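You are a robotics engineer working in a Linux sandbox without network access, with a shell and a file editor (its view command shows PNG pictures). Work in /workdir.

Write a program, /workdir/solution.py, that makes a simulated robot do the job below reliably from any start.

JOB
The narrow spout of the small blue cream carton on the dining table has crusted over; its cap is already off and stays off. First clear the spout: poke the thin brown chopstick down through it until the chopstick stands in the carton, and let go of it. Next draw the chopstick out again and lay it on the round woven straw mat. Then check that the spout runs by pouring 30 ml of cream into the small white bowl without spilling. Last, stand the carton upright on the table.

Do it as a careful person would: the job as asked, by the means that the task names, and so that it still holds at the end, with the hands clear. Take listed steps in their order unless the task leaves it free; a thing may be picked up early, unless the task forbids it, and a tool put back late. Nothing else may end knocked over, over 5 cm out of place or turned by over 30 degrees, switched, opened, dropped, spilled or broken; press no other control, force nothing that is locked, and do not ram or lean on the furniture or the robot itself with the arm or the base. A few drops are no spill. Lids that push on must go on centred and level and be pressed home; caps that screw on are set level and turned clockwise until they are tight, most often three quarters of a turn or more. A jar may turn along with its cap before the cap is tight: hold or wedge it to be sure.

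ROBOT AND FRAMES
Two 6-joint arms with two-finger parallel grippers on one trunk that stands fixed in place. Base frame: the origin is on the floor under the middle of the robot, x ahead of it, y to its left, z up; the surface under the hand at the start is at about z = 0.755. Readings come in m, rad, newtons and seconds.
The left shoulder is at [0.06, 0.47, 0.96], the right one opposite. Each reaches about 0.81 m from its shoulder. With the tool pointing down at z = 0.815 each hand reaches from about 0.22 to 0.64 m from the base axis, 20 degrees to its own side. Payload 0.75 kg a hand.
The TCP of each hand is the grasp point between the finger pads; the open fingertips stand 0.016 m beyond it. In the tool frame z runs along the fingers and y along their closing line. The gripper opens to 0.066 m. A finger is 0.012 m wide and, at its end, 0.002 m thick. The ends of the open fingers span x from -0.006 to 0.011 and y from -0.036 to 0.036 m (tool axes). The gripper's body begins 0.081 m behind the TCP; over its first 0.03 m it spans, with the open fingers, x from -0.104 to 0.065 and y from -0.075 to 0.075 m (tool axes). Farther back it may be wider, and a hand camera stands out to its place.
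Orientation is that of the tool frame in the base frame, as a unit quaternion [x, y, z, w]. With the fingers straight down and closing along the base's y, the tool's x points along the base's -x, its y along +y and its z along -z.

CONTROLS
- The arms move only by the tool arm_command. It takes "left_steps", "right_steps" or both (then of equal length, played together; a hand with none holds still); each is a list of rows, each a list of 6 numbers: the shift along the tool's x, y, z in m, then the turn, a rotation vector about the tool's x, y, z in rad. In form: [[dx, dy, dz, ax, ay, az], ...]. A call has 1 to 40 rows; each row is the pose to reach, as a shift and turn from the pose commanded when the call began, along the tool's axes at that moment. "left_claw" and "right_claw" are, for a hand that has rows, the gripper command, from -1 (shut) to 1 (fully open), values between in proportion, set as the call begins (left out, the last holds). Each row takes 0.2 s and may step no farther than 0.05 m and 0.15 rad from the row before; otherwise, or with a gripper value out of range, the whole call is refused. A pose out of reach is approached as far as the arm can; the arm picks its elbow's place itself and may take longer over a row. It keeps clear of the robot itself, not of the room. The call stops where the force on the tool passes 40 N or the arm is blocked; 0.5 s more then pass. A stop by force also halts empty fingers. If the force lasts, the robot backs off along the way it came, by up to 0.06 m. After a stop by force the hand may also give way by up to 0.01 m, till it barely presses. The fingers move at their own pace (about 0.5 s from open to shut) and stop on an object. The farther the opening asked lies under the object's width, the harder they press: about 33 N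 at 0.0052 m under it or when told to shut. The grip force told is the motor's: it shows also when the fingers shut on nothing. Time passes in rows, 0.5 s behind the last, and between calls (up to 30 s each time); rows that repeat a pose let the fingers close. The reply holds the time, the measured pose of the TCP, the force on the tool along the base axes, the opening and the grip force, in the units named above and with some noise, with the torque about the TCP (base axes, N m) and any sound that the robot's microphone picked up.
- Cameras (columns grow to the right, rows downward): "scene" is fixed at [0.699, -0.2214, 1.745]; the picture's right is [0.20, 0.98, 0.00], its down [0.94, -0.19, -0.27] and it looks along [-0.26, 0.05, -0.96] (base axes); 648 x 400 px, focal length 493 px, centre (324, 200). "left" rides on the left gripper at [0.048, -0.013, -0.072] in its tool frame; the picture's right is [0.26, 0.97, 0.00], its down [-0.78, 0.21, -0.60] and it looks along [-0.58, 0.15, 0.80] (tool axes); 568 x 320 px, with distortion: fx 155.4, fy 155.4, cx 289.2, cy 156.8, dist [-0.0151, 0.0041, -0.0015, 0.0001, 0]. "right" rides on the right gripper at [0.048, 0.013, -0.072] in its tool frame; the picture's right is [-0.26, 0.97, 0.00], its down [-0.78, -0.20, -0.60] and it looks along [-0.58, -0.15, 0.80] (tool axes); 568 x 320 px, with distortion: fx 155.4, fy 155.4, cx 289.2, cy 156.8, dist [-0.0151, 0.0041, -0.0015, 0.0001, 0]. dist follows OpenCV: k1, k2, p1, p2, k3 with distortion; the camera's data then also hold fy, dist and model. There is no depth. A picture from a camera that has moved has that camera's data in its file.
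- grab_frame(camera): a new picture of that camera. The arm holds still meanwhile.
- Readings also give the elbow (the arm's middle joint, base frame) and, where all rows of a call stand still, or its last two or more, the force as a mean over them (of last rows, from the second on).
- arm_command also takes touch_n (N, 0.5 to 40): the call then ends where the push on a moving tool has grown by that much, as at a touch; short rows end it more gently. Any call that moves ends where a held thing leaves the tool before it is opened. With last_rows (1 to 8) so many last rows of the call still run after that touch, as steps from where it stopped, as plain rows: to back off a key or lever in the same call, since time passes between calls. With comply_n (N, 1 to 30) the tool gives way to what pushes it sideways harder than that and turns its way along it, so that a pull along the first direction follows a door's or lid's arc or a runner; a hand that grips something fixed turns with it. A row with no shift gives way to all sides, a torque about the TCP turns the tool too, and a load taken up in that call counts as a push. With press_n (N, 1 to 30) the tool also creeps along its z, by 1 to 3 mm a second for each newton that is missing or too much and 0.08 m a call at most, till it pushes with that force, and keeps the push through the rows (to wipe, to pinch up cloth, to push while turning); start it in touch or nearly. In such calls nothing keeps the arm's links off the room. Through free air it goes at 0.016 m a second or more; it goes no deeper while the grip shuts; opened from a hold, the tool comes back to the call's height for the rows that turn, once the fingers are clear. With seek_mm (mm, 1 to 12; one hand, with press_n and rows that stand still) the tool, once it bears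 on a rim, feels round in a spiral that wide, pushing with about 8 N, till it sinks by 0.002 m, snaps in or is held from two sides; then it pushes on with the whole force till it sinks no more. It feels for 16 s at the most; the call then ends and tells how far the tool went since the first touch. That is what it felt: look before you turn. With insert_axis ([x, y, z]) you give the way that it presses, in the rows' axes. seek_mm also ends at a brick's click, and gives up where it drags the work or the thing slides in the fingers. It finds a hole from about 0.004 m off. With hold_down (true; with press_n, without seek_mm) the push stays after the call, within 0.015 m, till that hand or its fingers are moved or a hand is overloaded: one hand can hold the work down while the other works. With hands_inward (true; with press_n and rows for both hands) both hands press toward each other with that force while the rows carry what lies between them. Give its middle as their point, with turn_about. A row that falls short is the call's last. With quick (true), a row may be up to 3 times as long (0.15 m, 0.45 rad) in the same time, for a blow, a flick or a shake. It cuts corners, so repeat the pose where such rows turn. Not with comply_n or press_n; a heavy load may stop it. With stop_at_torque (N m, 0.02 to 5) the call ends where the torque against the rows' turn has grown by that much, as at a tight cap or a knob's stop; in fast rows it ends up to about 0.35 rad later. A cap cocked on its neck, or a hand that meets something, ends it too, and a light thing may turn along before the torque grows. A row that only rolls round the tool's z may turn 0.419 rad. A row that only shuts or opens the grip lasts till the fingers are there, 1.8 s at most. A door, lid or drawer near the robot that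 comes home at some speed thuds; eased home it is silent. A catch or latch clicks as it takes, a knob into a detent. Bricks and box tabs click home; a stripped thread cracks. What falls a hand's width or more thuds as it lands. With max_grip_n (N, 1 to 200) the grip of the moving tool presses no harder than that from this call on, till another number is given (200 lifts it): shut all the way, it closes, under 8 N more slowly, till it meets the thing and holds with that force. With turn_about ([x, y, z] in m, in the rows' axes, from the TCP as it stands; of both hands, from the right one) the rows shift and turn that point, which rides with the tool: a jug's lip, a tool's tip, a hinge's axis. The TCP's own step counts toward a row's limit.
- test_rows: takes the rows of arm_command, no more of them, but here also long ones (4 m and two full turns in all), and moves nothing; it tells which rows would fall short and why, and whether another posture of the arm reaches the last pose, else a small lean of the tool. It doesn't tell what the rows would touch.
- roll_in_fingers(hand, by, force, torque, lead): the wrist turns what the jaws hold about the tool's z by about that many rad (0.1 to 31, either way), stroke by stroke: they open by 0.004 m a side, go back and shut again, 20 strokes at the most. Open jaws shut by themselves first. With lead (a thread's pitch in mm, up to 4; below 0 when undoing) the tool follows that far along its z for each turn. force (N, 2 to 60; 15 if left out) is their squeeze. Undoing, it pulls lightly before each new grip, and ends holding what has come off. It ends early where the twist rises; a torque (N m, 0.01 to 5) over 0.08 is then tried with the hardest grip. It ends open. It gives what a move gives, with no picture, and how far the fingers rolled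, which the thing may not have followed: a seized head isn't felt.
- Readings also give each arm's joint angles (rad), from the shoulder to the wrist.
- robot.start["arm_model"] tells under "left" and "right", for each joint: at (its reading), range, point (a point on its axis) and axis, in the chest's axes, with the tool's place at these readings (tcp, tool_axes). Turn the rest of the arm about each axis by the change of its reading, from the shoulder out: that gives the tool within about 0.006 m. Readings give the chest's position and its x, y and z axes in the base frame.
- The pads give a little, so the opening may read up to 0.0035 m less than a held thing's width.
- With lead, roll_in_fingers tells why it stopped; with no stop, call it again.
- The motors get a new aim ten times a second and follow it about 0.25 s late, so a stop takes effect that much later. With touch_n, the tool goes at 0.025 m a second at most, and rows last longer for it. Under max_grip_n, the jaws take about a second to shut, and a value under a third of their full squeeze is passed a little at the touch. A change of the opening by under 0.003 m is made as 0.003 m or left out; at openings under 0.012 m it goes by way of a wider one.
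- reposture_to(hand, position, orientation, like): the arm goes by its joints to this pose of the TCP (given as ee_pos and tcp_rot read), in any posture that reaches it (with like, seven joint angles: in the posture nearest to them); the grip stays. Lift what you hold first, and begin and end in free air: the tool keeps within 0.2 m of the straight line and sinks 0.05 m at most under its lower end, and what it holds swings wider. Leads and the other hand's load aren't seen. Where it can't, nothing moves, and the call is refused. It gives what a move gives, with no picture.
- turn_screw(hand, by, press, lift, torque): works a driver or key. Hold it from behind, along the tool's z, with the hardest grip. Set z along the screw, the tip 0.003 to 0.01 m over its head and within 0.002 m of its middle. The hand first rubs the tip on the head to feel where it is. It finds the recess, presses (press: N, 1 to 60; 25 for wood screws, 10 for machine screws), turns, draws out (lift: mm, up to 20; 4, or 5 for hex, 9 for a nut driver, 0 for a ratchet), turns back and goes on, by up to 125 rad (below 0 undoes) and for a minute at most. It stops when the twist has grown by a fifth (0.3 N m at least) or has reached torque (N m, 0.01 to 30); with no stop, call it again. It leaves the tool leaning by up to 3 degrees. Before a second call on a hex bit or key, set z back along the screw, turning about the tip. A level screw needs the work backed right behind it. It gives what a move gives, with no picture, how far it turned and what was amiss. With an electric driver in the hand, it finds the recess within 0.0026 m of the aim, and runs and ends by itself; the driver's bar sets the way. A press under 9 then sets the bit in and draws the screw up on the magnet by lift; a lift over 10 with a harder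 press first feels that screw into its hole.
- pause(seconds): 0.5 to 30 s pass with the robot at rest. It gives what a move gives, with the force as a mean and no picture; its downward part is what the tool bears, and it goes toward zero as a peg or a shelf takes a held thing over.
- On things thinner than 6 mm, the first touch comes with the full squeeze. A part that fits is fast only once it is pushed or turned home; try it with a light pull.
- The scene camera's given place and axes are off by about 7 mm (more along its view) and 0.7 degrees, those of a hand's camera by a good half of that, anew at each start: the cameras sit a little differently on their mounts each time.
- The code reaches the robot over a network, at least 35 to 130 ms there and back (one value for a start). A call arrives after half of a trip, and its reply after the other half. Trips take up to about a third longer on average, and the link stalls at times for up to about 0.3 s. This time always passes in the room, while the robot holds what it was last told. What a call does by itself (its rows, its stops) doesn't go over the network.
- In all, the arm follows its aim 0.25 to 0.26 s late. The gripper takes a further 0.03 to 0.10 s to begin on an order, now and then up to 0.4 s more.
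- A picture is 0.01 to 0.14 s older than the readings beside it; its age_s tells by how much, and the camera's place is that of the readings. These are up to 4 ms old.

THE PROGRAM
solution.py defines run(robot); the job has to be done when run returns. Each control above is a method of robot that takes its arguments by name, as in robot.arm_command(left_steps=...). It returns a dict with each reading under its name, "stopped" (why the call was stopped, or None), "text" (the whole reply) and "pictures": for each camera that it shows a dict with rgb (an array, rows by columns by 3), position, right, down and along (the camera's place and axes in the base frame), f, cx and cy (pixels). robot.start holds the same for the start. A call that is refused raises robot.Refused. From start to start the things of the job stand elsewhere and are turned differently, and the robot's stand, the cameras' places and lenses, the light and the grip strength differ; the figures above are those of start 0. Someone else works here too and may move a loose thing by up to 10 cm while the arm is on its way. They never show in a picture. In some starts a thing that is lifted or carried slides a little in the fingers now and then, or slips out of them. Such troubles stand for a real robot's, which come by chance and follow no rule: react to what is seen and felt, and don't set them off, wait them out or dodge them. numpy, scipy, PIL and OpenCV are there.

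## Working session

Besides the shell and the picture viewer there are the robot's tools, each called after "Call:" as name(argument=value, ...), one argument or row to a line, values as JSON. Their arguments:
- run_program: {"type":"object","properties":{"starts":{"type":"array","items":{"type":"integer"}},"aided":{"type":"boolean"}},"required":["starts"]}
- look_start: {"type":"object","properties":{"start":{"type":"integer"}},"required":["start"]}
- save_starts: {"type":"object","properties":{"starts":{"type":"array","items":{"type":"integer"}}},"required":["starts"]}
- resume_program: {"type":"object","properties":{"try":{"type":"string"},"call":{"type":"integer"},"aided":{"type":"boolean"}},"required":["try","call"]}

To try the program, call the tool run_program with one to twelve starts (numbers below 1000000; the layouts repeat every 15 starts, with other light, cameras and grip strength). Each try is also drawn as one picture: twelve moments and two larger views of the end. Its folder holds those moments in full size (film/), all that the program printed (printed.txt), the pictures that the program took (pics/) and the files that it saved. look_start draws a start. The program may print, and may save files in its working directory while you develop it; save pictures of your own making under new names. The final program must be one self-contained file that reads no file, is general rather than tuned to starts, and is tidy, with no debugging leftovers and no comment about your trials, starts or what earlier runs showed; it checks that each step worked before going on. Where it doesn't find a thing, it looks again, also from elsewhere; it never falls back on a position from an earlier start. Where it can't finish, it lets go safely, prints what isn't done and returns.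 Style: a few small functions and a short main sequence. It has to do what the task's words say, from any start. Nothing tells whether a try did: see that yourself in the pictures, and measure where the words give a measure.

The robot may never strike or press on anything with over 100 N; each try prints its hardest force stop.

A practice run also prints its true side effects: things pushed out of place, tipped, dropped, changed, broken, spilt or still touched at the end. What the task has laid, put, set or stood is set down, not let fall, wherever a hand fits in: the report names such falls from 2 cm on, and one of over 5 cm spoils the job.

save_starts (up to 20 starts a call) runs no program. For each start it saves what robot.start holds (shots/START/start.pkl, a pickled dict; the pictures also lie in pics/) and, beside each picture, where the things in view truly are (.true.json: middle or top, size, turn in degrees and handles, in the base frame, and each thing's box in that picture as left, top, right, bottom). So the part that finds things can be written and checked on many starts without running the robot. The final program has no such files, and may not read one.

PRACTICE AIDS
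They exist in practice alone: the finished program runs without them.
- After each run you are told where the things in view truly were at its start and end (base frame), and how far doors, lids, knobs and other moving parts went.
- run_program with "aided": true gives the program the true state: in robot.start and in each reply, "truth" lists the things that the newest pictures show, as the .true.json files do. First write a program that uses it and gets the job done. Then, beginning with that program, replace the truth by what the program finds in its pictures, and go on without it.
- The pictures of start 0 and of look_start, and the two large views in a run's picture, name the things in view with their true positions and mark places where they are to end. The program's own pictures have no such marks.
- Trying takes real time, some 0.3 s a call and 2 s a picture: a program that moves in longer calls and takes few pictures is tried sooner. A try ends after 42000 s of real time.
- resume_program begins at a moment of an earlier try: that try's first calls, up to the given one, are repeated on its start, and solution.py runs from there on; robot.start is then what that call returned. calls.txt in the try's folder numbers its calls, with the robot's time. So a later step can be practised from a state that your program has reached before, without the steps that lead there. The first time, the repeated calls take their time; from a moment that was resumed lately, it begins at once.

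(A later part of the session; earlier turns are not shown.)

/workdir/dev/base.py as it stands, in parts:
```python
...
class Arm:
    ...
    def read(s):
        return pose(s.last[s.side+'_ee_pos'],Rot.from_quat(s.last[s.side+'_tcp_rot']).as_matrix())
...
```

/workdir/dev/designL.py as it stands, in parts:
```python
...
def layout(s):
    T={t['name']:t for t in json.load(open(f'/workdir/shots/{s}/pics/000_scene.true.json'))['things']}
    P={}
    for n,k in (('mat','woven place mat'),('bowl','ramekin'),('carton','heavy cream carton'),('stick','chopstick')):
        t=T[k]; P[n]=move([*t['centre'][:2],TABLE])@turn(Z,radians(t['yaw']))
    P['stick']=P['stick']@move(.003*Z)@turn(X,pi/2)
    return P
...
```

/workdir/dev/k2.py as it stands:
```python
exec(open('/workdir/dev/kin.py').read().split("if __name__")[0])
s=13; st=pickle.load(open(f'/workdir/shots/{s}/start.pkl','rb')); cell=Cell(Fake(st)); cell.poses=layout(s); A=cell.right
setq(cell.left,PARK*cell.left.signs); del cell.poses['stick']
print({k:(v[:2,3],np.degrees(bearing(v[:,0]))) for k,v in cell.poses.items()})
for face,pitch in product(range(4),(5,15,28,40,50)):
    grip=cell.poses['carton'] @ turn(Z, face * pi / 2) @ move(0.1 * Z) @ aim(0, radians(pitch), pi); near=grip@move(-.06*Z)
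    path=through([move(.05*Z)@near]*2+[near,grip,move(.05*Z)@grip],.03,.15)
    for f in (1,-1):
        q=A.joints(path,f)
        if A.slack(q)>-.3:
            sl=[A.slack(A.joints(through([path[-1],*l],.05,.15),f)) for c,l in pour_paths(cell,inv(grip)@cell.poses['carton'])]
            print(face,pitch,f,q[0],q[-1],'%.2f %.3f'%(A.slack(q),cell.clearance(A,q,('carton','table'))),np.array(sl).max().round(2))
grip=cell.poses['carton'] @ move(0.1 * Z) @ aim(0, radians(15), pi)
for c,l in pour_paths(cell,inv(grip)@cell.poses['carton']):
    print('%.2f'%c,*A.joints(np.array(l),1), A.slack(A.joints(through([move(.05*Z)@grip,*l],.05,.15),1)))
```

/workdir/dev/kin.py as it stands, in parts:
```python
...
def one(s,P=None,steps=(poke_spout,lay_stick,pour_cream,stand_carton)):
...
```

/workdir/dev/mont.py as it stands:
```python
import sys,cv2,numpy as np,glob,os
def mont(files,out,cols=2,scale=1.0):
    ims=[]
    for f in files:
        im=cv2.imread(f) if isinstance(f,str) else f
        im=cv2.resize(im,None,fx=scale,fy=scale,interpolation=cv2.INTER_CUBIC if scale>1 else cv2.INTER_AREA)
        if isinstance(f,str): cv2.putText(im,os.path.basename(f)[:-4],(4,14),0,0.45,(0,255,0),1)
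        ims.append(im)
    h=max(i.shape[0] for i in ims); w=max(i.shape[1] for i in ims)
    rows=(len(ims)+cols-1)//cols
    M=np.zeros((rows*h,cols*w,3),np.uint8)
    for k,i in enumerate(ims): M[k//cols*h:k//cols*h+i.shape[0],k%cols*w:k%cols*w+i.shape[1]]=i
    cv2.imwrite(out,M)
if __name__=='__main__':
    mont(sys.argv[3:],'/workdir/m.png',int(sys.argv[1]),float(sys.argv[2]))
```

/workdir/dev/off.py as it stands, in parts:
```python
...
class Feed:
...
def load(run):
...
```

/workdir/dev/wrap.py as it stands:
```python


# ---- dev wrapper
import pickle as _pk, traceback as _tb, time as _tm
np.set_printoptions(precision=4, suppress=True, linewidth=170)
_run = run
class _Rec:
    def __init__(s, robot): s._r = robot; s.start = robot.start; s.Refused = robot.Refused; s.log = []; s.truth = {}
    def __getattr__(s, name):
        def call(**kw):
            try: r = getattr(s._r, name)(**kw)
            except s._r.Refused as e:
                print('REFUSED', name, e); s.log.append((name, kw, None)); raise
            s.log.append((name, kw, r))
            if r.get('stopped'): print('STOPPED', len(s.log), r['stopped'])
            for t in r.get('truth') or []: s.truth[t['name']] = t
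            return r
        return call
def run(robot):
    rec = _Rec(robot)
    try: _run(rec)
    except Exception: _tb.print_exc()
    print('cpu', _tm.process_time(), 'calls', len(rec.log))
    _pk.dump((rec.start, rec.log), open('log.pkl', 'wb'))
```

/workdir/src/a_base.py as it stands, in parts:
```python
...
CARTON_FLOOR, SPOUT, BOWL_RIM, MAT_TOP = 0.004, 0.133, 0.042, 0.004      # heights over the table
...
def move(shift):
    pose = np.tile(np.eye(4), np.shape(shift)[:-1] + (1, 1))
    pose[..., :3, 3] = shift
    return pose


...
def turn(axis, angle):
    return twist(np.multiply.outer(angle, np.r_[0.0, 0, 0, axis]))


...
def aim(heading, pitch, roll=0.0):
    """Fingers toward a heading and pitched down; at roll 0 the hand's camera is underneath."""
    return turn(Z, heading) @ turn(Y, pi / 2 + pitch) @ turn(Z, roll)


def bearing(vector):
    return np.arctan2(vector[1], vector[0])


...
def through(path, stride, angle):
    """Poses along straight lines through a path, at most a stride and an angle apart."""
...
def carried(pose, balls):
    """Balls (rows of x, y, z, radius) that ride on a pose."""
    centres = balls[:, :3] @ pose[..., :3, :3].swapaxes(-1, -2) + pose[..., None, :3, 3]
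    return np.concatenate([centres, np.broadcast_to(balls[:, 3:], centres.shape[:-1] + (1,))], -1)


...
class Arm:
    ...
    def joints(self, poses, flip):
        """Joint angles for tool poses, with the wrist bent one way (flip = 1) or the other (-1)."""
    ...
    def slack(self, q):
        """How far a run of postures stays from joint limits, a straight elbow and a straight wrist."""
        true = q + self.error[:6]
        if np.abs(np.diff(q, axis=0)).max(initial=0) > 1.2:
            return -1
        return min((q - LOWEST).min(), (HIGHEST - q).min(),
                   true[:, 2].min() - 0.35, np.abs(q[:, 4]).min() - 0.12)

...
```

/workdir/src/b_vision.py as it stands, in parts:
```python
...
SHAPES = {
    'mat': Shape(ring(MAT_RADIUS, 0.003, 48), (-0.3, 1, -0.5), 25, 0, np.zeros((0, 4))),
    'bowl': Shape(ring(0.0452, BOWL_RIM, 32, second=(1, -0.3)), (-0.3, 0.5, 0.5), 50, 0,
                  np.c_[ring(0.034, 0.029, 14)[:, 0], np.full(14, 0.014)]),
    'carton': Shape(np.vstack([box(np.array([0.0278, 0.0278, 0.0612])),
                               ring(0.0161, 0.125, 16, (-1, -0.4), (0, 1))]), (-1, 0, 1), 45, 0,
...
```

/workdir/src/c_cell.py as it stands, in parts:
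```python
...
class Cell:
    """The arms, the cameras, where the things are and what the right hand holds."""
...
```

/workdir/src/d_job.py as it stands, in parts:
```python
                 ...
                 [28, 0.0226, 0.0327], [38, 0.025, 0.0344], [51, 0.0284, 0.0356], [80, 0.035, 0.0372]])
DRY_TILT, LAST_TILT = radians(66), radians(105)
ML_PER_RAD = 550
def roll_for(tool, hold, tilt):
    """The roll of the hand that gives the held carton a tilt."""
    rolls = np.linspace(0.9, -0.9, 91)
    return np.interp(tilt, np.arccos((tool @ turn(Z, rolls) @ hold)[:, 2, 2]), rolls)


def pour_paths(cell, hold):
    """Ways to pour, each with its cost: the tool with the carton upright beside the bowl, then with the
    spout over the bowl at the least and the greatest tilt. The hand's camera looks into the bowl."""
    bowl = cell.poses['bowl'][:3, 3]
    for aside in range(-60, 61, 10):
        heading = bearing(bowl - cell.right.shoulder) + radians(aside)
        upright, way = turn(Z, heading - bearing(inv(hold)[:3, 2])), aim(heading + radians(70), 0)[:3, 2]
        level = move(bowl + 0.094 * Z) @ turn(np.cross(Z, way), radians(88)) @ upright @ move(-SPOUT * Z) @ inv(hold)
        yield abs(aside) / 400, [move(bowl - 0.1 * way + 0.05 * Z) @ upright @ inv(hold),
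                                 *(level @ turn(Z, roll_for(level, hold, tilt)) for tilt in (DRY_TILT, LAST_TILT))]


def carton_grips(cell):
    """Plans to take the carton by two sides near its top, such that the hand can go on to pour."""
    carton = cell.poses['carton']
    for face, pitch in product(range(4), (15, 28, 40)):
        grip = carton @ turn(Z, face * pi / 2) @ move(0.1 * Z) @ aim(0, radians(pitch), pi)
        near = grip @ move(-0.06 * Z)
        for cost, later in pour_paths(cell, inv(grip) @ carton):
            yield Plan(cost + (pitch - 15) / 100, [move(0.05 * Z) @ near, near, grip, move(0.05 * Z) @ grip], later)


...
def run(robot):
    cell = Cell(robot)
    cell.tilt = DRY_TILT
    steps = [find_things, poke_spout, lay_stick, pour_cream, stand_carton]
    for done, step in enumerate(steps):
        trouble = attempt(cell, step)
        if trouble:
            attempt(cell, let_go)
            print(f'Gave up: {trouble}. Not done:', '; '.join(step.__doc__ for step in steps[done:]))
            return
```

```bash
cd /workdir; cat >> dev/k2.py <<'E'
for c,l in list(pour_paths(cell,inv(grip)@cell.poses['carton']))[4:10]:
    q=A.joints(through([move(.05*Z)@grip,*l],.05,.15),-1); print('%.2f'%c,q.min(0),q.max(0),A.slack(q))
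    if c==0: print(q)
E
python dev/k2.py | tail -36
```

```text
0.10 [ 0.54  0.71  1.56 -1.85  0.86 -0.87] [ 0.64  1.44  0.2  -1.23  1.55 -2.72] [ 0.64  1.44  0.2  -1.23  1.55  2.82] -1
0.07 [ 0.45  0.67  1.63 -2.13  0.69 -0.71] [ 0.63  1.45  0.2  -1.23  1.37 -2.78] [ 0.63  1.45  0.2  -1.23  1.37  2.76] -1
0.05 [ 0.36  0.67  1.64 -2.51  0.55 -0.47] [ 0.61  1.2   0.69 -1.34  1.11 -2.58] [ 0.61  1.2   0.69 -1.34  1.11  2.95] -1
0.03 [ 0.27  0.69  1.6  -3.01  0.46 -0.1 ] [ 0.57  1.08  0.96 -1.48  0.9  -2.46] [ 0.57  1.08  0.96 -1.48  0.9   3.08] -1
0.00 [0.19 0.74 1.5  2.68 0.44 0.37] [ 0.53  1.    1.12 -1.67  0.71 -2.34] [ 0.53  1.    1.12 -1.67  0.71 -3.09] -1
0.03 [0.12 0.82 1.34 2.15 0.51 0.81] [ 0.47  0.95  1.22 -1.93  0.53 -2.17] [ 0.47  0.95  1.22 -1.93  0.53 -2.92] -1
0.05 [0.07 0.93 1.11 1.76 0.65 1.14] [ 0.41  0.93  1.27 -2.32  0.39 -1.9 ] [ 0.41  0.93  1.27 -2.32  0.39 -2.65] -1
0.07 [0.04 1.11 0.74 1.47 0.83 1.42] [ 0.35  0.93  1.27 -2.94  0.29 -1.39] [ 0.35  0.93  1.27 -2.94  0.29 -2.14] -1
0.10 [0.03 1.38 0.2  1.27 1.07 1.71] [ 0.29  0.95  1.23  2.56  0.3  -0.71] [ 0.29  0.95  1.23  2.56  0.3  -1.46] -1
0.12 [0.02 1.38 0.2  1.3  1.24 1.66] [ 0.24  1.    1.13  2.    0.41 -0.24] [ 0.24  1.    1.13  2.    0.41 -0.99] -1
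0.15 [0.03 1.38 0.2  1.31 1.4  1.61] [0.2  1.07 0.97 1.65 0.58 0.03] [ 0.2   1.07  0.97  1.65  0.58 -0.72] -1
0.05 [ 0.36  0.67  0.69  0.63 -1.11 -0.19] [ 0.76  1.2   1.64  1.81 -0.54  2.68] 0.01781230719636806
0.03 [ 0.27  0.68  0.96  0.13 -0.9  -0.06] [ 0.74  1.08  1.62  1.66 -0.4   3.04] 0.013856308746928114
0.00 [ 0.19  0.69  1.12 -0.46 -0.71 -3.07] [ 0.73  1.    1.59  1.47 -0.28  3.1 ] -1
[[ 0.73  0.76  1.46  1.19 -0.71  2.27]
 [ 0.6   0.71  1.55  0.89 -0.59  2.47]
 [ 0.46  0.69  1.59  0.51 -0.5   2.75]
 [ 0.32  0.7   1.57  0.05 -0.44  3.1 ]
 [ 0.19  0.74  1.5  -0.46 -0.44 -2.77]
 [ 0.23  0.74  1.49 -0.25 -0.35 -3.07]
 [ 0.27  0.75  1.47  0.08 -0.3   2.79]
 [ 0.32  0.77  1.44  0.5  -0.28  2.27]
 [ 0.36  0.79  1.4   0.89 -0.33  1.8 ]
 [ 0.41  0.83  1.34  1.15 -0.4   1.44]
 [ 0.45  0.88  1.28  1.31 -0.5   1.18]
 [ 0.49  0.93  1.21  1.41 -0.6   0.98]
 [ 0.53  1.    1.12  1.47 -0.71  0.81]
 [ 0.53  1.    1.12  1.47 -0.71  0.68]
 [ 0.53  1.    1.12  1.47 -0.71  0.56]
 [ 0.53  1.    1.12  1.47 -0.71  0.43]
 [ 0.53  1.    1.12  1.47 -0.71  0.31]
 [ 0.53  1.    1.12  1.47 -0.71  0.18]
 [ 0.53  1.    1.12  1.47 -0.71  0.06]]
0.03 [ 0.12  0.71  1.22 -0.99 -0.7  -3.14] [ 0.73  0.95  1.56  1.21 -0.21  3.06] -1
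0.05 [ 0.07  0.72  1.11 -1.38 -0.67 -2.92] [ 0.72  0.93  1.53  1.14 -0.19  2.95] -1
0.07 [ 0.04  0.74  0.74 -1.67 -0.83 -2.82] [ 0.73  1.11  1.5   1.15 -0.23  2.97] -1
```

```bash
cd /workdir; python - <<'E'
p='/workdir/src/d_job.py'; s=open(p).read()
a=s.index("    for aside in range(-60, 61, 10):\n        heading = bearing(bowl"); b=s.index("def carton_grips")
s=s[:a]+'''    for aside, swerve in product(range(-40, 61, 10), (0, -25, 25)):
        heading = bearing(bowl - cell.right.shoulder) + radians(aside)
        upright, way = turn(Z, heading - bearing(inv(hold)[:3, 2])), aim(heading + radians(70), 0)[:3, 2]
        beside = move(bowl - 0.105 * way + 0.05 * Z) @ turn(Z, radians(swerve)) @ upright @ inv(hold)
        level = move(bowl + 0.094 * Z) @ turn(np.cross(Z, way), radians(88)) @ upright @ move(-SPOUT * Z) @ inv(hold)
        tipped = level @ turn(Z, roll_for(level, hold, [DRY_TILT, LAST_TILT]))
        yield abs(aside) / 400 + abs(swerve) / 300, [beside, *tipped]


'''+s[b:]
s=s.replace("radians(66), radians(105)","radians(66), radians(102)")
open(p,'w').write(s)
E
cat > dev/k3.py <<'E'
exec(open('/workdir/dev/kin.py').read().split("if __name__")[0])
from collections import Counter
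rng=np.random.default_rng(int(sys.argv[2]) if len(sys.argv)>2 else 0); C=Counter()
def valid(P,n):
    p=P[n][:3,3]; x0=.36 if n!='stick' else .37
    if n=='stick':
        e=p+np.outer([-.11,.11],P[n][:3,2])
        if e[:,0].min()<.36 or e[:,0].max()>.75: return False
    r={'carton':.04,'bowl':.045,'mat':.14,'stick':0}[n]
    if not (.36+r*.8<p[0]<.76-r*.8): return False
    B=lambda k: carried(P[k],SHAPES[k].balls) if k!='mat' else np.array([[*P[k][:3,3],.14]])
    for k in P:
        if k!=n:
            a,b=B(n),B(k)
            if (cdist(a[:,:2],b[:,:2])-a[:,3:]-b[:,3]).min()<.003: return False
    return True
for it in range(int(sys.argv[1])):
    s=it%15; n=('stick','carton','bowl','mat')[(it//15)%4]
    for _ in range(200):
        P=layout(s); a=rng.uniform(0,2*pi); d=rng.uniform(.03,.1); c=P[n][:3,3].copy()
        P[n]=move(c+d*np.r_[np.cos(a),np.sin(a),0])@turn(Z,rng.uniform(-.5,.5))@move(-c)@P[n]
        if valid(P,n): break
    else: continue
    p=P[n][:2,3].copy(); r=one(s,P); C[n,r[0][:4]]+=1
    if r[0]!='ok': print(s,n,p,'d %.2f'%norm(p-[.06,-.47]),r[0])
print(C)
E
export OMP_NUM_THREADS=1 OPENBLAS_NUM_THREADS=1; python dev/kin.py | grep -c ok & python dev/k3.py 180; wait
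```

```text
15
0 stick [ 0.51 -0.33] d 0.47 FAIL poke_spout ['approach', 'choose'] the right arm has no room for its next move
12 stick [ 0.49 -0.16] d 0.53 FAIL poke_spout ['approach', 'choose'] the right arm has no room for its next move
1 carton [ 0.7  -0.16] d 0.71 FAIL pour_cream ['take', 'approach', 'choose'] the right arm has no room for its next move
Counter({('bowl', 'ok'): 45, ('mat', 'ok'): 45, ('carton', 'ok'): 44, ('stick', 'ok'): 43, ('stick', 'FAIL'): 2, ('carton', 'FAIL'): 1})
```

```bash
cd /workdir; sed -i "s/'d %.2f'%norm(p-\[.06,-.47\]),r\[0\])/'d %.2f'%norm(p-[.06,-.47]),r[0],r[2])/" dev/k3.py; export OMP_NUM_THREADS=1 OPENBLAS_NUM_THREADS=1; python dev/k3.py 15
cat >> dev/wrap.py <<'E'
def _spy(cls, name, fmt):
    f = getattr(cls, name) if isinstance(cls, type) else cls[name]
    def g(*a, **k):
        try: r = f(*a, **k)
        except Failure as e:
            if name in ('poke_spout', 'lay_stick', 'pour_cream', 'stand_carton', 'find_things', 'let_go'): print('FAILURE', len(a[0].robot.log), name, e)
            raise
        t = fmt(r, *a)
        if t: print(len(a[0].robot.log), name, t)
        return r
    g.__doc__ = f.__doc__
    if isinstance(cls, type): setattr(cls, name, g)
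    else: cls[name] = g
_NM = {'mat': 'woven place mat', 'bowl': 'ramekin', 'carton': 'heavy cream carton', 'stick': 'chopstick', 'cap': 'lid'}
def _tr(c, n, p):
    t = c.robot.truth.get(_NM[n])
    if not t: return ''
    mid = p[:3, 3] + p[:3, 2] * {'mat': .002, 'bowl': .021, 'carton': .0665, 'stick': 0, 'cap': .0055}[n]
    return 'err %s tilt %s' % (((mid - t['centre']) * 1e3).round(0), t.get('tilt'))
_spy(Cell, 'settle', lambda r, c, n, v, *a: None if (n != 'stick' and len(v) == 1) else '%s %.2f %s z %s %s' % (n, r[0], r[1][:3, 3], r[1][:3, 2].round(2), _tr(c, n, r[1])))
_spy(Cell, 'choose', lambda r, c, arm, *a: '%s cost %.2f q %s' % (arm.side, r.cost, r.q.round(2)))
_spy(globals(), 'lower_stick', lambda r, c, o: 'out %.3f miss %.4f hold %s %s' % (o, r, c.hold[:3, 3], c.hold[:3, 2]))
_spy(globals(), 'take', lambda r, c, n, *a: '%s width %.4f' % (n, c.right.opening))
_spy(globals(), 'tip', lambda r, c, t, s: 'to %.1f is %.1f ml %.1f t %.0f' % (np.degrees(t), np.degrees(np.arccos(c.poses['carton'][2, 2])), r, c.right.reading['t']))
for _n in ('poke_spout', 'lay_stick', 'pour_cream', 'stand_carton', 'find_things', 'let_go'): _spy(globals(), _n, lambda r, c: 'DONE t %.0f' % c.right.reading['t'])
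E
cat src/*.py dev/wrap.py | sed 's/steps = \[find_things, poke_spout, lay_stick, pour_cream, stand_carton\]/steps = [find_things, poke_spout, lay_stick]/' > solution.py; python -c "import solution"
```

```text
0 stick [ 0.51 -0.33] d 0.47 FAIL poke_spout ['approach', 'choose'] the right arm has no room for its next move r0.25 r0.25
Counter({('stick', 'ok'): 14, ('stick', 'FAIL'): 1})
```

Call:
run_program(
  starts=[0,2,7,13],
  aided=true,
)

```text
start 0: the program ran to its end; ended at 224 s after 182 calls; force stops 0; side effects: none; picture: runs/016_start0/film.png
truly, at the start (base frame, m): chopstick middle [0.433, -0.293, 0.758], turned 137.0 degrees; woven place mat middle [0.505, 0.043, 0.757], turned -36.0 degrees; heavy cream carton middle [0.531, -0.181, 0.821], turned 91.0 degrees; ramekin middle [0.636, -0.379, 0.776], turned -65.0 degrees; dining table top [0.6, -0.15, 0.755], turned 90.0 degrees; lid middle [0.55, -0.42, 0.76], turned 90.0 degrees
truly, at the end (base frame, m): chopstick middle [0.504, 0.042, 0.762], turned -61.0 degrees; cream carton top [0.531, -0.181, 0.759], turned 91.0 degrees; woven place mat middle [0.505, 0.043, 0.757], turned -36.0 degrees; heavy cream carton middle [0.531, -0.181, 0.821], turned 91.0 degrees; ramekin middle [0.636, -0.379, 0.776], turned -65.0 degrees; dining table top [0.6, -0.15, 0.755], turned 90.0 degrees; lid middle [0.55, -0.42, 0.76], turned 90.0 degrees
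ilt 113
99 settle stick 0.28 [ 0.5109 -0.3086  0.7505] z [ 0.67  0.74 -0.01] err [22. 26. -8.] tilt 113
99 settle stick 0.00 [ 0.5286 -0.1872  0.8696] z [-0.08  0.24  0.97] err [ 40. 148. 112.] tilt 113
104 take stick width 0.0043
104 choose right cost 0.00 q [ 0.86  0.13  1.73 -1.81  0.89  1.9 ]
108 choose left cost 0.05 q [-1.06  0.4   1.65 -1.49 -0.28  1.35]
111 choose left cost 0.00 q [-0.62  0.8   1.01 -1.25  0.8   1.55]
116 settle carton 0.55 [ 0.5311 -0.177   0.755 ] z [0. 0. 1.] err [0. 4. 1.] tilt 0
116 settle stick 0.59 [ 0.5262 -0.1765  1.0744] z [ 0.03 -0.01  1.  ] err [2. 4. 1.] tilt 90
116 choose right cost 0.00 q [ 0.85  0.17  1.79 -1.92  0.93  2.03]
121 settle carton 0.70 [ 0.5307 -0.1774  0.755 ] z [0. 0. 1.] err [-0.  4.  1.] tilt 0
121 settle stick 0.62 [ 0.5306 -0.1787  1.0167] z [-0.01  0.02  1.  ] err [1. 2. 3.] tilt 90
121 lower_stick out 0.015 miss 0.0045 hold [0.0812 0.0012 0.0133] [-1.      0.0029  0.0078]
126 settle carton 0.69 [ 0.5302 -0.1773  0.755 ] z [0. 0. 1.] err [-1.  4.  1.] tilt 0
126 settle stick 0.61 [ 0.5313 -0.1776  1.0095] z [-0.    0.01  1.  ] err [ 0.  3. -1.] tilt 89
126 lower_stick out 0.015 miss 0.0022 hold [0.0852 0.001  0.0129] [-0.9999  0.0071  0.0081]
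129 settle carton 0.71 [ 0.5302 -0.1772  0.755 ] z [0. 0. 1.] err [-1.  4.  1.] tilt 0
129 settle stick 0.69 [ 0.5293 -0.1764  0.9854] z [ 0.   -0.01  1.  ] err [-1.  4.  7.] tilt 89
129 lower_stick out -0.020 miss 0.0023 hold [0.0772 0.0016 0.0125] [-1.     -0.0052  0.0068]
138 settle stick 0.45 [ 0.5306 -0.1761  0.8718] z [0.   0.01 1.  ] err [-1.  2.  3.] tilt 90
138 poke_spout DONE t 179
139 choose right cost 0.03 q [0.48 0.11 1.72 0.24 0.66 2.7 ]
146 settle stick 0.52 [ 0.5304 -0.1762  0.8758] z [0.   0.01 1.  ] err [-2.  2.  7.] tilt 90
146 choose right cost 0.03 q [0.48 0.11 1.71 0.24 0.67 2.7 ]
152 settle stick 0.47 [ 0.5305 -0.1762  0.8778] z [0.   0.01 1.  ] err [-1.  2.  9.] tilt 90
155 take stick width 0.0043
157 settle stick 0.36 [ 0.4987 -0.1964  1.0253] z [-0.2  -0.14  0.97] err [-1.  3.  3.] tilt 77
160 choose right cost 0.00 q [ 1.04  0.56  1.64 -1.22  0.42  1.5 ]
167 settle mat 0.66 [0.5048 0.0454 0.755 ] z [0. 0. 1.] err [-0.  2.  0.] tilt 0
169 settle stick 0.68 [0.5089 0.0478 0.8661] z [-0.87 -0.49  0.01] err [1. 4. 1.] tilt 155
169 choose right cost 0.00 q [ 1.05  0.55  1.67 -1.27  0.41  1.55]
182 settle stick 0.67 [0.5028 0.0436 0.7638] z [-0.87 -0.49 -0.  ] err [-1.  2.  2.] tilt 157
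182 lay_stick DONE t 224
cpu 27.645994817 calls 182

start 2: the program ran to its end; ended at 197 s after 169 calls; force stops 0; side effects: none; picture: runs/016_start2/film.png
truly, at the start (base frame, m): chopstick middle [0.436, -0.341, 0.758], turned 167.0 degrees; cream carton top [0.377, -0.183, 0.759], turned -92.0 degrees; woven place mat middle [0.55, 0.165, 0.757], turned 7.0 degrees; heavy cream carton middle [0.377, -0.183, 0.821], turned -92.0 degrees; ramekin middle [0.611, -0.295, 0.776], turned -111.0 degrees; dining table top [0.55, -0.15, 0.755], turned 90.0 degrees; lid middle [0.5, -0.42, 0.76], turned 90.0 degrees
truly, at the end (base frame, m): chopstick middle [0.545, 0.161, 0.762], turned 160.0 degrees; cream carton top [0.377, -0.183, 0.759], turned -92.0 degrees; woven place mat middle [0.55, 0.165, 0.757], turned 7.0 degrees; heavy cream carton middle [0.377, -0.183, 0.821], turned -92.0 degrees; ramekin middle [0.611, -0.295, 0.776], turned -111.0 degrees; dining table top [0.55, -0.15, 0.755], turned 90.0 degrees; lid middle [0.5, -0.42, 0.76], turned 90.0 degrees
t 0
86 settle stick 0.33 [ 0.4302 -0.3458  0.7585] z [ 0.23  0.97 -0.  ] err [-6. -5.  1.] tilt 0
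86 settle stick -0.25 [ 0.372  -0.2004  0.8598] z [-0.15  0.19  0.97] err [-64. 141. 102.] tilt 0
91 take stick width 0.0046
91 choose right cost 0.00 q [ 1.23 -0.12  2.09 -1.61  1.19  1.92]
95 choose left cost 0.00 q [-1.38  0.45  1.67 -1.47 -0.51  1.24]
99 choose left cost 0.00 q [-0.87  0.45  1.66 -1.55  0.57  1.91]
104 settle carton 0.62 [ 0.3729 -0.1901  0.755 ] z [0. 0. 1.] err [-4. -7.  1.] tilt 0
104 settle stick 0.85 [ 0.3681 -0.1924  1.0541] z [0.08 0.05 1.  ] err [-4. -6.  4.] tilt 86
104 choose right cost 0.00 q [ 1.23 -0.1   2.17 -1.7   1.23  2.08]
109 settle carton 0.77 [ 0.3723 -0.1905  0.755 ] z [0. 0. 1.] err [-5. -8.  1.] tilt 0
109 settle stick 0.81 [ 0.3728 -0.1936  1.01  ] z [0. 0. 1.] err [-4. -8.  0.] tilt 90
109 lower_stick out 0.015 miss 0.0035 hold [0.0791 0.0005 0.0104] [-0.9999  0.0001  0.01  ]
114 settle carton 0.74 [ 0.3721 -0.1906  0.755 ] z [0. 0. 1.] err [-5. -8.  1.] tilt 0
114 settle stick 0.79 [ 0.3721 -0.1916  1.0131] z [-0. -0.  1.] err [-5. -8. -2.] tilt 91
114 lower_stick out 0.015 miss 0.0009 hold [ 0.0811 -0.0003  0.0107] [-0.9999  0.0011  0.0107]
119 settle carton 0.70 [ 0.3719 -0.1906  0.755 ] z [0. 0. 1.] err [-5. -8.  1.] tilt 0
119 settle stick 0.76 [ 0.3705 -0.1899  0.9793] z [-0. -0.  1.] err [-4. -8.  0.] tilt 90
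119 lower_stick out -0.020 miss 0.0016 hold [0.0791 0.0002 0.0101] [-1.      0.0031  0.0077]
128 settle stick 0.55 [ 0.372  -0.1893  0.8736] z [0.01 0.   1.  ] err [-7. -7.  5.] tilt 90
128 poke_spout DONE t 158
129 choose right cost 0.03 q [ 0.61 -0.32  2.19  0.38  0.6   2.61]
136 settle stick 0.74 [ 0.3719 -0.191   0.8716] z [ 0.02 -0.01  1.  ] err [-7. -9.  3.] tilt 90
136 choose right cost 0.03 q [ 0.59 -0.33  2.2   0.41  0.59  2.58]
141 settle stick 0.69 [ 0.3723 -0.1912  0.8716] z [ 0.01 -0.    1.  ] err [-7. -9.  3.] tilt 90
145 take stick width 0.0046
147 settle stick 0.67 [ 0.3409 -0.2151  1.0185] z [-0.2  -0.18  0.96] err [-5. -7. -2.] tilt 101
149 choose right cost 0.02 q [ 0.77  0.87  1.06  0.82  0.46 -1.03]
155 settle mat 0.71 [0.5518 0.1563 0.755 ] z [0. 0. 1.] err [ 2. -9.  0.] tilt 0
157 settle stick 0.27 [0.5475 0.1468 0.8576] z [-0.34 -0.94  0.03] err [ 8. -5.  4.] tilt 56
157 choose right cost 0.00 q [ 0.78  0.88  1.03  0.79  0.47 -1.  ]
169 settle stick 0.69 [0.5368 0.1341 0.7735] z [-0.34 -0.94 -0.  ] err [ -8. -27.  12.] tilt 67
169 lay_stick DONE t 196
cpu 22.484548708 calls 169

start 7: the program ran to its end; ended at 223 s after 191 calls; force stops 0; side effects: none; picture: runs/016_start7/film.png
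truly, at the start (base frame, m): chopstick middle [0.445, -0.234, 0.758], turned -108.0 degrees; cream carton top [0.439, -0.134, 0.759], turned 53.0 degrees; woven place mat middle [0.574, 0.18, 0.757], turned -75.0 degrees; heavy cream carton middle [0.439, -0.134, 0.821], turned 53.0 degrees; ramekin middle [0.4, -0.351, 0.776], turned -154.0 degrees; dining table top [0.55, -0.15, 0.755], turned 90.0 degrees; lid middle [0.5, -0.42, 0.76], turned 90.0 degrees
truly, at the end (base frame, m): chopstick middle [0.555, 0.156, 0.762], turned 130.0 degrees; cream carton top [0.439, -0.134, 0.759], turned 53.0 degrees; woven place mat middle [0.574, 0.18, 0.757], turned -74.0 degrees; heavy cream carton middle [0.439, -0.134, 0.821], turned 53.0 degrees; ramekin middle [0.4, -0.351, 0.776], turned -154.0 degrees; dining table top [0.55, -0.15, 0.755], turned 90.0 degrees; lid middle [0.5, -0.42, 0.76], turned 90.0 degrees
1.06]
111 choose left cost 0.00 q [-0.73  0.5   1.38 -1.01  0.74  1.36]
117 settle carton 0.58 [ 0.4413 -0.1349  0.755 ] z [0. 0. 1.] err [ 2. -1.  1.] tilt 0
117 settle stick 0.84 [ 0.4408 -0.1351  1.035 ] z [0.02 0.03 1.  ] err [2. 1. 3.] tilt 90
117 choose right cost 0.00 q [ 1.11  0.13  1.85 -1.76  1.15  2.03]
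118 choose left cost 0.05 q [-1.23  0.2   1.97 -1.29 -0.41  1.06]
123 choose left cost 0.00 q [-0.73  0.5   1.38 -1.01  0.74  1.36]
129 settle carton 0.55 [ 0.4412 -0.1349  0.755 ] z [0. 0. 1.] err [ 2. -1.  1.] tilt 0
129 settle stick 0.83 [ 0.4412 -0.1333  1.0255] z [0.03 0.03 1.  ] err [ 2.  1. -1.] tilt 89
129 choose right cost 0.00 q [ 1.11  0.13  1.84 -1.76  1.15  2.01]
134 settle carton 0.65 [ 0.4416 -0.1347  0.755 ] z [0. 0. 1.] err [ 3. -1.  1.] tilt 0
134 settle stick 0.84 [ 0.442  -0.1347  1.0166] z [-0.    0.01  1.  ] err [ 2. -1.  5.] tilt 90
134 lower_stick out 0.015 miss 0.0011 hold [ 0.0811 -0.0005  0.0129] [-1.      0.005  -0.0039]
137 settle carton 0.66 [ 0.4415 -0.1348  0.755 ] z [0. 0. 1.] err [ 3. -1.  1.] tilt 0
137 settle stick 0.80 [ 0.4419 -0.1345  0.9767] z [-0. -0.  1.] err [ 2. -0.  1.] tilt 90
137 lower_stick out -0.020 miss 0.0008 hold [ 0.0831 -0.0001  0.0129] [-1.      0.0025 -0.0062]
145 settle stick 0.55 [ 0.4415 -0.136   0.8728] z [ 0.   -0.01  1.  ] err [1. 0. 4.] tilt 90
145 poke_spout DONE t 180
146 choose right cost 0.03 q [ 0.62 -0.05  1.93  0.33  0.61  2.66]
153 settle stick 0.59 [ 0.4417 -0.136   0.8708] z [ 0.   -0.02  1.  ] err [2. 0. 2.] tilt 90
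153 choose right cost 0.03 q [ 0.62 -0.05  1.94  0.34  0.6   2.65]
157 settle stick 0.55 [ 0.4417 -0.136   0.8768] z [-0.   -0.02  1.  ] err [ 2. -0.  8.] tilt 90
160 take stick width 0.0042
162 settle stick 0.69 [ 0.4037 -0.1655  1.0578] z [-0.18 -0.18  0.97] err [-4. -5. 33.] tilt 98
164 choose right cost 0.69 q [ 0.85  0.95  0.89  0.35  0.47 -0.45]
170 settle mat 0.71 [0.5777 0.1783 0.755 ] z [0. 0. 1.] err [ 4. -2.  0.] tilt 0
172 settle stick 0.76 [0.56   0.1677 0.8538] z [-0.5  -0.86  0.07] err [4. 2. 2.] tilt 68
172 choose right cost 0.04 q [ 0.99  0.93  0.97 -0.59  0.42  0.73]
176 settle mat 0.69 [0.5777 0.1782 0.755 ] z [0. 0. 1.] err [ 4. -2.  0.] tilt 0
178 settle stick 0.73 [0.5604 0.155  0.8385] z [-0.77 -0.64  0.05] err [ 2. -0.  2.] tilt 67
178 choose right cost 0.25 q [ 0.99  0.89  1.04 -0.63  0.4   0.78]
191 settle stick 0.75 [0.5587 0.1564 0.7641] z [-0.77 -0.64  0.  ] err [4. 0. 2.] tilt 67
191 lay_stick DONE t 223
cpu 25.298813176 calls 191

start 13: the program ran to its end; ended at 237 s after 202 calls; force stops 0; side effects: none; picture: runs/016_start13/film.png
truly, at the start (base frame, m): chopstick middle [0.462, -0.327, 0.758], turned -25.0 degrees; woven place mat middle [0.583, 0.206, 0.757], turned -170.0 degrees; heavy cream carton middle [0.596, -0.093, 0.821], turned -2.0 degrees; ramekin middle [0.709, -0.209, 0.776], turned -122.0 degrees; dining table top [0.65, -0.15, 0.755], turned 90.0 degrees; lid middle [0.6, -0.42, 0.76], turned 90.0 degrees
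truly, at the end (base frame, m): chopstick middle [0.63, -0.501, 0.758], turned -110.0 degrees; cream carton top [0.596, -0.093, 0.759], turned -3.0 degrees; woven place mat middle [0.583, 0.206, 0.757], turned -170.0 degrees; heavy cream carton middle [0.596, -0.093, 0.821], turned -3.0 degrees; ramekin middle [0.709, -0.209, 0.776], turned -122.0 degrees; dining table top [0.65, -0.15, 0.755], turned 90.0 degrees; lid middle [0.6, -0.42, 0.76], turned 90.0 degrees
ck 0.11 [ 0.5964 -0.0939  0.8644] z [-0.02 -0.01  1.  ] err [ 2.  2. -5.] tilt 93
138 settle stick 0.20 [ 0.6658 -0.5642  0.7594] z [ 0.15 -0.99  0.  ] err [  72. -468. -110.] tilt 93
138 settle stick 0.72 [ 0.5969 -0.0993  0.8729] z [-0.02 -0.06  1.  ] err [ 3. -3.  4.] tilt 93
138 poke_spout DONE t 169
139 choose right cost 0.03 q [0.52 0.39 1.36 0.32 0.69 2.75]
147 settle stick 0.53 [ 0.5968 -0.0996  0.8729] z [-0.02 -0.05  1.  ] err [ 3. -4.  4.] tilt 93
147 choose right cost 0.03 q [0.53 0.39 1.35 0.31 0.69 2.76]
153 settle stick 0.55 [ 0.5969 -0.0996  0.8729] z [-0.02 -0.05  1.  ] err [ 3. -4.  4.] tilt 93
158 take stick width 0.0045
160 settle stick 0.64 [ 0.5696 -0.1201  1.0238] z [-0.22 -0.14  0.96] err [ 2. -9.  7.] tilt 105
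163 choose right cost 0.69 q [ 0.85  0.93  0.95 -2.75 -0.42  2.68]
REFUSED reposture_to it found no way there; nothing moved
FAILURE 165 lay_stick the right arm finds no free way
166 choose right cost 0.69 q [ 0.85  0.93  0.95 -2.75 -0.42  2.68]
REFUSED reposture_to it found no way there; nothing moved
REFUSED reposture_to it found no way there; nothing moved
REFUSED reposture_to it found no way there; nothing moved
FAILURE 171 lay_stick the right arm finds no free way
172 choose right cost 0.69 q [ 0.85  0.93  0.95 -2.75 -0.42  2.68]
REFUSED reposture_to it found no way there; nothing moved
REFUSED reposture_to it found no way there; nothing moved
REFUSED reposture_to it found no way there; nothing moved
FAILURE 177 lay_stick the right arm finds no free way
178 choose right cost 0.69 q [ 0.85  0.93  0.95 -2.75 -0.42  2.68]
REFUSED reposture_to it found no way there; nothing moved
REFUSED reposture_to it found no way there; nothing moved
REFUSED reposture_to it found no way there; nothing moved
REFUSED reposture_to it found no way there; nothing moved
FAILURE 185 lay_stick the right arm finds no free way
186 choose right cost 0.69 q [ 0.85  0.93  0.95 -2.75 -0.42  2.68]
REFUSED reposture_to it found no way there; nothing moved
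REFUSED reposture_to it found no way there; nothing moved
REFUSED reposture_to it found no way there; nothing moved
REFUSED reposture_to it found no way there; nothing moved
FAILURE 193 lay_stick the right arm finds no free way
194 choose right cost 0.00 q [ 0.17  0.29  2.17 -1.91  0.41  2.31]
195 choose right cost 0.00 q [ 0.17  0.29  2.17 -1.91  0.41  2.31]
202 let_go DONE t 237
Gave up: the right arm finds no free way. Not done: draw the chopstick out and lay it on the mat
cpu 30.344557801 calls 202
```

View /workdir/runs/016_start0/film.png

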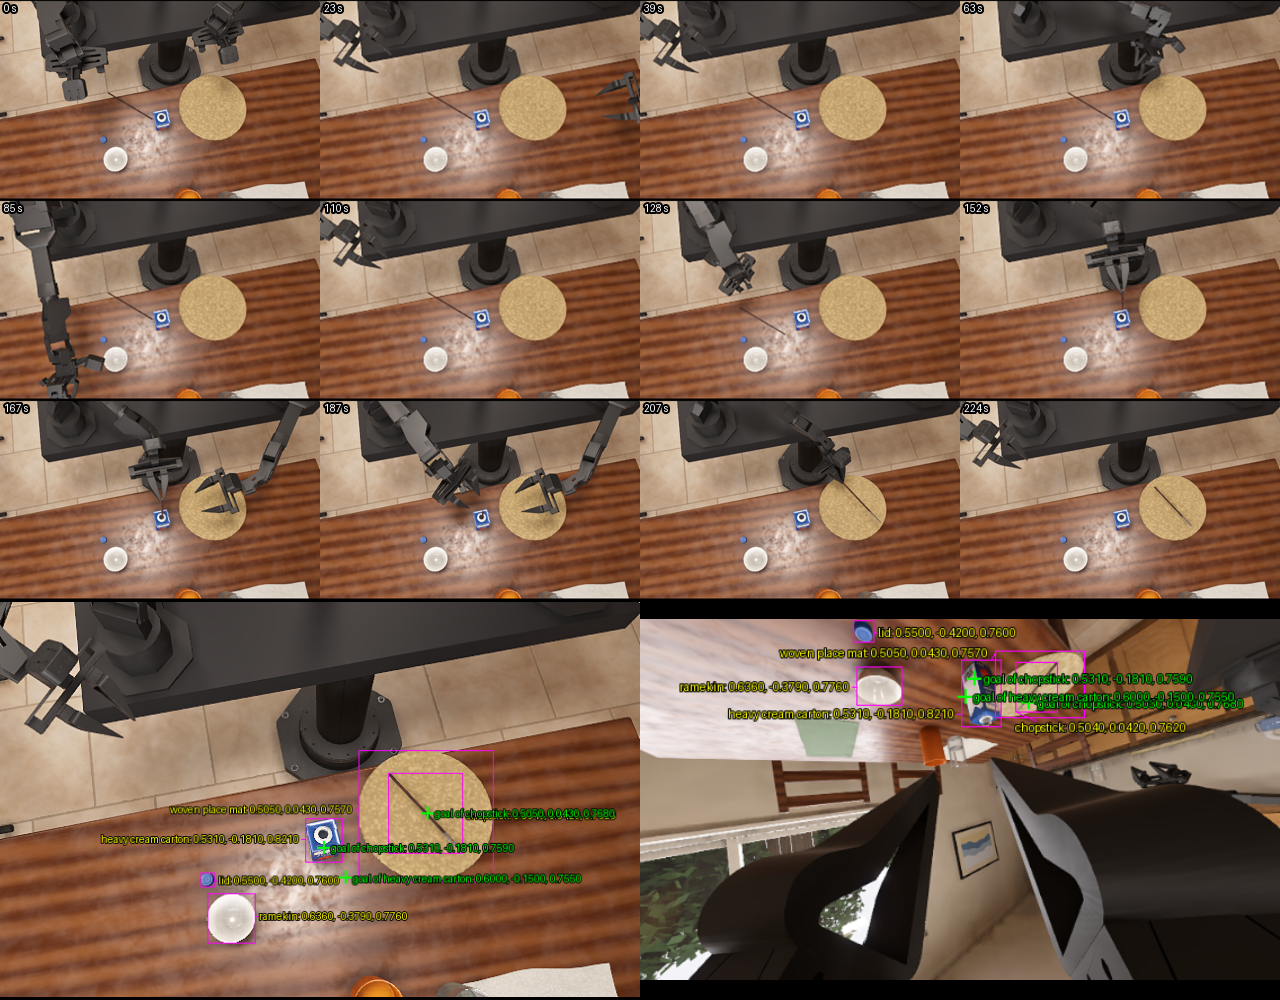

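```bash
cd /workdir
for s in 0 2 7 13; do echo == $s; grep -B100 -m1 "take stick" runs/016_start$s/printed.txt | grep -v choose | cut -c1-110; done
```

```text
== 0
73 settle stick 0.38 [ 0.4316 -0.2944  0.7587] z [ 0.67  0.74 -0.01] err [-1. -1.  1.] tilt 0
73 settle stick -0.55 [ 0.5292 -0.1635  0.839 ] z [ 0.08 -0.2   0.98] err [ 96. 129.  81.] tilt 0
73 find_things DONE t 94
80 settle stick 0.45 [ 0.4292 -0.295   0.7515] z [ 0.68  0.74 -0.01] err [-4. -2. -7.] tilt 0
86 settle stick -0.54 [ 0.4547 -0.2668  0.7505] z [0.68 0.73 0.02] err [-34.  68.  -7.] tilt 113
86 settle stick 0.31 [ 0.4914 -0.3315  0.7514] z [ 0.66  0.75 -0.02] err [ 2.  4. -7.] tilt 113
86 settle stick 0.00 [ 0.5286 -0.1872  0.8696] z [-0.08  0.24  0.97] err [ 40. 148. 112.] tilt 113
FAILURE 86 poke_spout the stick has been moved
94 settle stick 0.29 [ 0.4908 -0.3309  0.7506] z [ 0.67  0.74 -0.02] err [ 2.  4. -7.] tilt 113
94 settle stick 0.29 [ 0.4908 -0.3309  0.7509] z [ 0.67  0.74 -0.01] err [ 2.  4. -7.] tilt 113
94 settle stick 0.00 [ 0.5286 -0.1872  0.8696] z [-0.08  0.24  0.97] err [ 40. 148. 112.] tilt 113
99 settle stick 0.27 [ 0.5108 -0.3086  0.7501] z [ 0.67  0.74 -0.  ] err [22. 26. -8.] tilt 113
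99 settle stick 0.28 [ 0.5109 -0.3086  0.7505] z [ 0.67  0.74 -0.01] err [22. 26. -8.] tilt 113
99 settle stick 0.00 [ 0.5286 -0.1872  0.8696] z [-0.08  0.24  0.97] err [ 40. 148. 112.] tilt 113
104 take stick width 0.0043
== 2
73 settle stick 0.50 [ 0.4302 -0.3499  0.7559] z [0.24 0.97 0.  ] err [-6. -9. -2.] tilt 0
73 settle stick -0.52 [ 0.3763 -0.1788  0.8319] z [-0.12 -0.11  0.99] err [-60. 162.  74.] tilt 0
73 find_things DONE t 90
80 settle stick 0.40 [ 0.4319 -0.3421  0.755 ] z [ 0.27  0.96 -0.01] err [-4. -1. -3.] tilt 0
86 settle stick 0.33 [ 0.434  -0.3406  0.7546] z [ 0.31  0.95 -0.06] err [-2.  0. -3.] tilt 0
86 settle stick 0.33 [ 0.4302 -0.3458  0.7585] z [ 0.23  0.97 -0.  ] err [-6. -5.  1.] tilt 0
86 settle stick -0.25 [ 0.372  -0.2004  0.8598] z [-0.15  0.19  0.97] err [-64. 141. 102.] tilt 0
91 take stick width 0.0046
== 7
74 settle stick 0.56 [ 0.4499 -0.2356  0.7566] z [ 0.95 -0.31  0.  ] err [ 5. -2. -1.] tilt 0
74 settle stick -0.55 [ 0.4484 -0.1523  0.8322] z [-0.1   0.29  0.95] err [ 3. 82. 74.] tilt 0
74 find_things DONE t 91
80 settle stick 0.29 [ 0.4438 -0.2348  0.7546] z [ 0.95 -0.31  0.02] err [-1. -1. -3.] tilt 0
80 settle stick 0.29 [ 0.4438 -0.2348  0.7549] z [ 0.95 -0.31  0.02] err [-1. -1. -3.] tilt 0
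80 settle stick -0.07 [ 0.4397 -0.1355  0.8717] z [-0.13  0.24  0.96] err [ -5.  99. 114.] tilt 0
86 settle stick 0.15 [ 0.4456 -0.2357  0.7542] z [ 0.95 -0.3   0.02] err [ 1. -2. -4.] tilt 0
86 settle stick -0.03 [ 0.5805 -0.4764  0.758 ] z [0.05 1.   0.  ] err [ 136. -242.    0.] tilt 0
86 settle stick 0.13 [ 0.4359 -0.1401  0.8718] z [-0.07  0.28  0.96] err [ -9.  94. 114.] tilt 0
91 take stick width 0.0045
== 13
73 settle stick 0.64 [ 0.4639 -0.3282  0.7567] z [ 0.42  0.91 -0.  ] err [ 2. -1. -1.] tilt 0
73 settle stick -0.51 [ 0.5963 -0.1086  0.8706] z [-0.17  0.25  0.95] err [134. 218. 113.] tilt 0
73 find_things DONE t 91
79 settle stick 0.08 [ 0.4653 -0.3266  0.7548] z [ 0.4   0.91 -0.01] err [ 3.  0. -3.] tilt 0
79 settle stick 0.06 [ 0.4346 -0.222   0.7544] z [-0.   -1.   -0.09] err [-27. 105.  -4.] tilt 0
79 settle stick -0.09 [ 0.6086 -0.1012  0.8517] z [-0.24  0.26  0.94] err [147. 226.  94.] tilt 0
83 settle stick 0.35 [ 0.4615 -0.3337  0.757 ] z [ 0.42  0.91 -0.03] err [-0. -7. -1.] tilt 0
83 settle stick 0.35 [ 0.4656 -0.325   0.7567] z [ 0.42  0.9  -0.04] err [ 4.  2. -1.] tilt 0
83 settle stick -0.10 [ 0.6059 -0.1043  0.8608] z [-0.25 -0.13  0.96] err [144. 223. 103.] tilt 0
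87 settle stick 0.43 [ 0.4632 -0.3283  0.7584] z [ 0.43  0.9  -0.03] err [ 1. -1.  0.] tilt 0
92 settle stick 0.41 [ 0.4644 -0.3266  0.7578] z [ 0.43  0.9  -0.02] err [ 2.  0. -0.] tilt 0
97 take stick width 0.0045
```

```bash
cd /workdir; export OMP_NUM_THREADS=1 OPENBLAS_NUM_THREADS=1; cat > dev/t7.py <<'E'
exec(open('/workdir/dev/off.py').read())
st,log=pickle.load(open('runs/016_start13/log.pkl','rb')); cell=Cell(Feed(st)); A=cell.right
for i,(n,kw,r) in enumerate(log):
    if 157<=i<180:
        if n=='reposture_to': print(i+1,kw['hand'],np.delete(kw['like'],2),np.array(kw['position']),'REFUSED' if r is None else (np.delete(r[kw['hand']+'_joint angles'],2),r['t']))
        elif n=='arm_command': print(i+1,n,np.delete(r['right_joint angles'],2))
# accuracy of jumps in all runs
for run in glob.glob('runs/016*'):
    st,log=pickle.load(open(run+'/log.pkl','rb'))
    d=np.array([np.abs(np.array(r[kw['hand']+'_joint angles'])-kw['like']) for n,kw,r in log if n=='reposture_to' and r]); print(run,d.max(0))
    f=np.array([norm(r['right_contact_force']) for n,kw,r in log if r and 'right_contact_force' in r]); print(f.max())
E
python dev/t7.py
```

```text
158 arm_command [0.57 0.25 1.36 0.25 0.6  2.81]
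161 left [ 0.15  0.48  1.12  0.87  1.22 -1.31] [0.59 0.24 1.07] (array([ 0.16,  0.53,  1.12,  0.86,  1.21, -1.31]), 193.3)
162 left [-0.17 -0.01  1.68  0.88  1.26 -1.48] [0.48 0.39 1.1 ] (array([-0.17,  0.03,  1.68,  0.88,  1.25, -1.48]), 194.7)
163 left [-0.5  -0.5   2.25  0.9   1.3  -1.65] [0.34 0.45 1.07] (array([-0.5 , -0.48,  2.25,  0.89,  1.29, -1.65]), 196.1)
164 right [ 0.66  0.47  1.22 -0.75  0.26  2.77] [ 0.61 -0.08  1.1 ] (array([ 0.66,  0.48,  1.23, -0.72,  0.27,  2.75]), 198.2)
165 right [ 0.76  0.7   1.08 -1.75 -0.08  2.72] [0.58 0.04 1.04] REFUSED
167 right [ 0.75  0.71  1.09 -1.74 -0.08  2.72] [0.58 0.04 1.04] REFUSED
168 right [ 0.66  0.25  1.31 -0.73  0.27  2.75] [ 0.58 -0.12  1.2 ] (array([ 0.66,  0.29,  1.31, -0.73,  0.27,  2.75]), 201.2)
169 right [ 0.75  0.4   1.21 -1.74 -0.08  2.72] [0.54 0.   1.19] REFUSED
170 right [ 0.66  0.19  1.54 -0.73  0.27  2.75] [ 0.55 -0.13  1.13] (array([ 0.66,  0.23,  1.53, -0.74,  0.27,  2.77]), 202.3)
171 right [ 0.75  0.34  1.44 -1.74 -0.08  2.72] [ 0.52 -0.02  1.12] REFUSED
173 right [ 0.75  0.58  1.24 -1.75 -0.08  2.72] [0.56 0.02 1.05] REFUSED
174 right [ 0.66  0.07  1.53 -0.74  0.27  2.77] [ 0.53 -0.15  1.2 ] (array([ 0.66,  0.11,  1.54, -0.73,  0.27,  2.76]), 205.2)
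175 right [ 0.75  0.32  1.32 -1.75 -0.08  2.72] [ 0.52 -0.02  1.19] REFUSED
176 right [ 0.66  0.01  1.75 -0.74  0.27  2.77] [ 0.51 -0.17  1.13] (array([ 0.66,  0.05,  1.75, -0.76,  0.27,  2.79]), 206.3)
177 right [ 0.75  0.26  1.54 -1.75 -0.08  2.72] [ 0.5  -0.04  1.12] REFUSED
179 right [ 0.75  0.49  1.35 -1.75 -0.08  2.73] [0.54 0.   1.06] REFUSED
180 right [ 0.66 -0.06  1.68 -0.76  0.27  2.79] [ 0.5  -0.17  1.2 ] (array([ 0.66, -0.02,  1.7 , -0.77,  0.27,  2.8 ]), 209.0)
runs/016_start2 [0.01 0.05 0.   0.03 0.03 0.01 0.03]
31.15910781777938
runs/016_start13 [0.01 0.06 0.   0.03 0.07 0.02 0.06]
28.674901917879335
runs/016_start7 [0.01 0.05 0.   0.02 0.07 0.01 0.06]
29.078686352722332
runs/016_start0 [0.01 0.05 0.   0.02 0.14 0.02 0.13]
33.622016596272154
```

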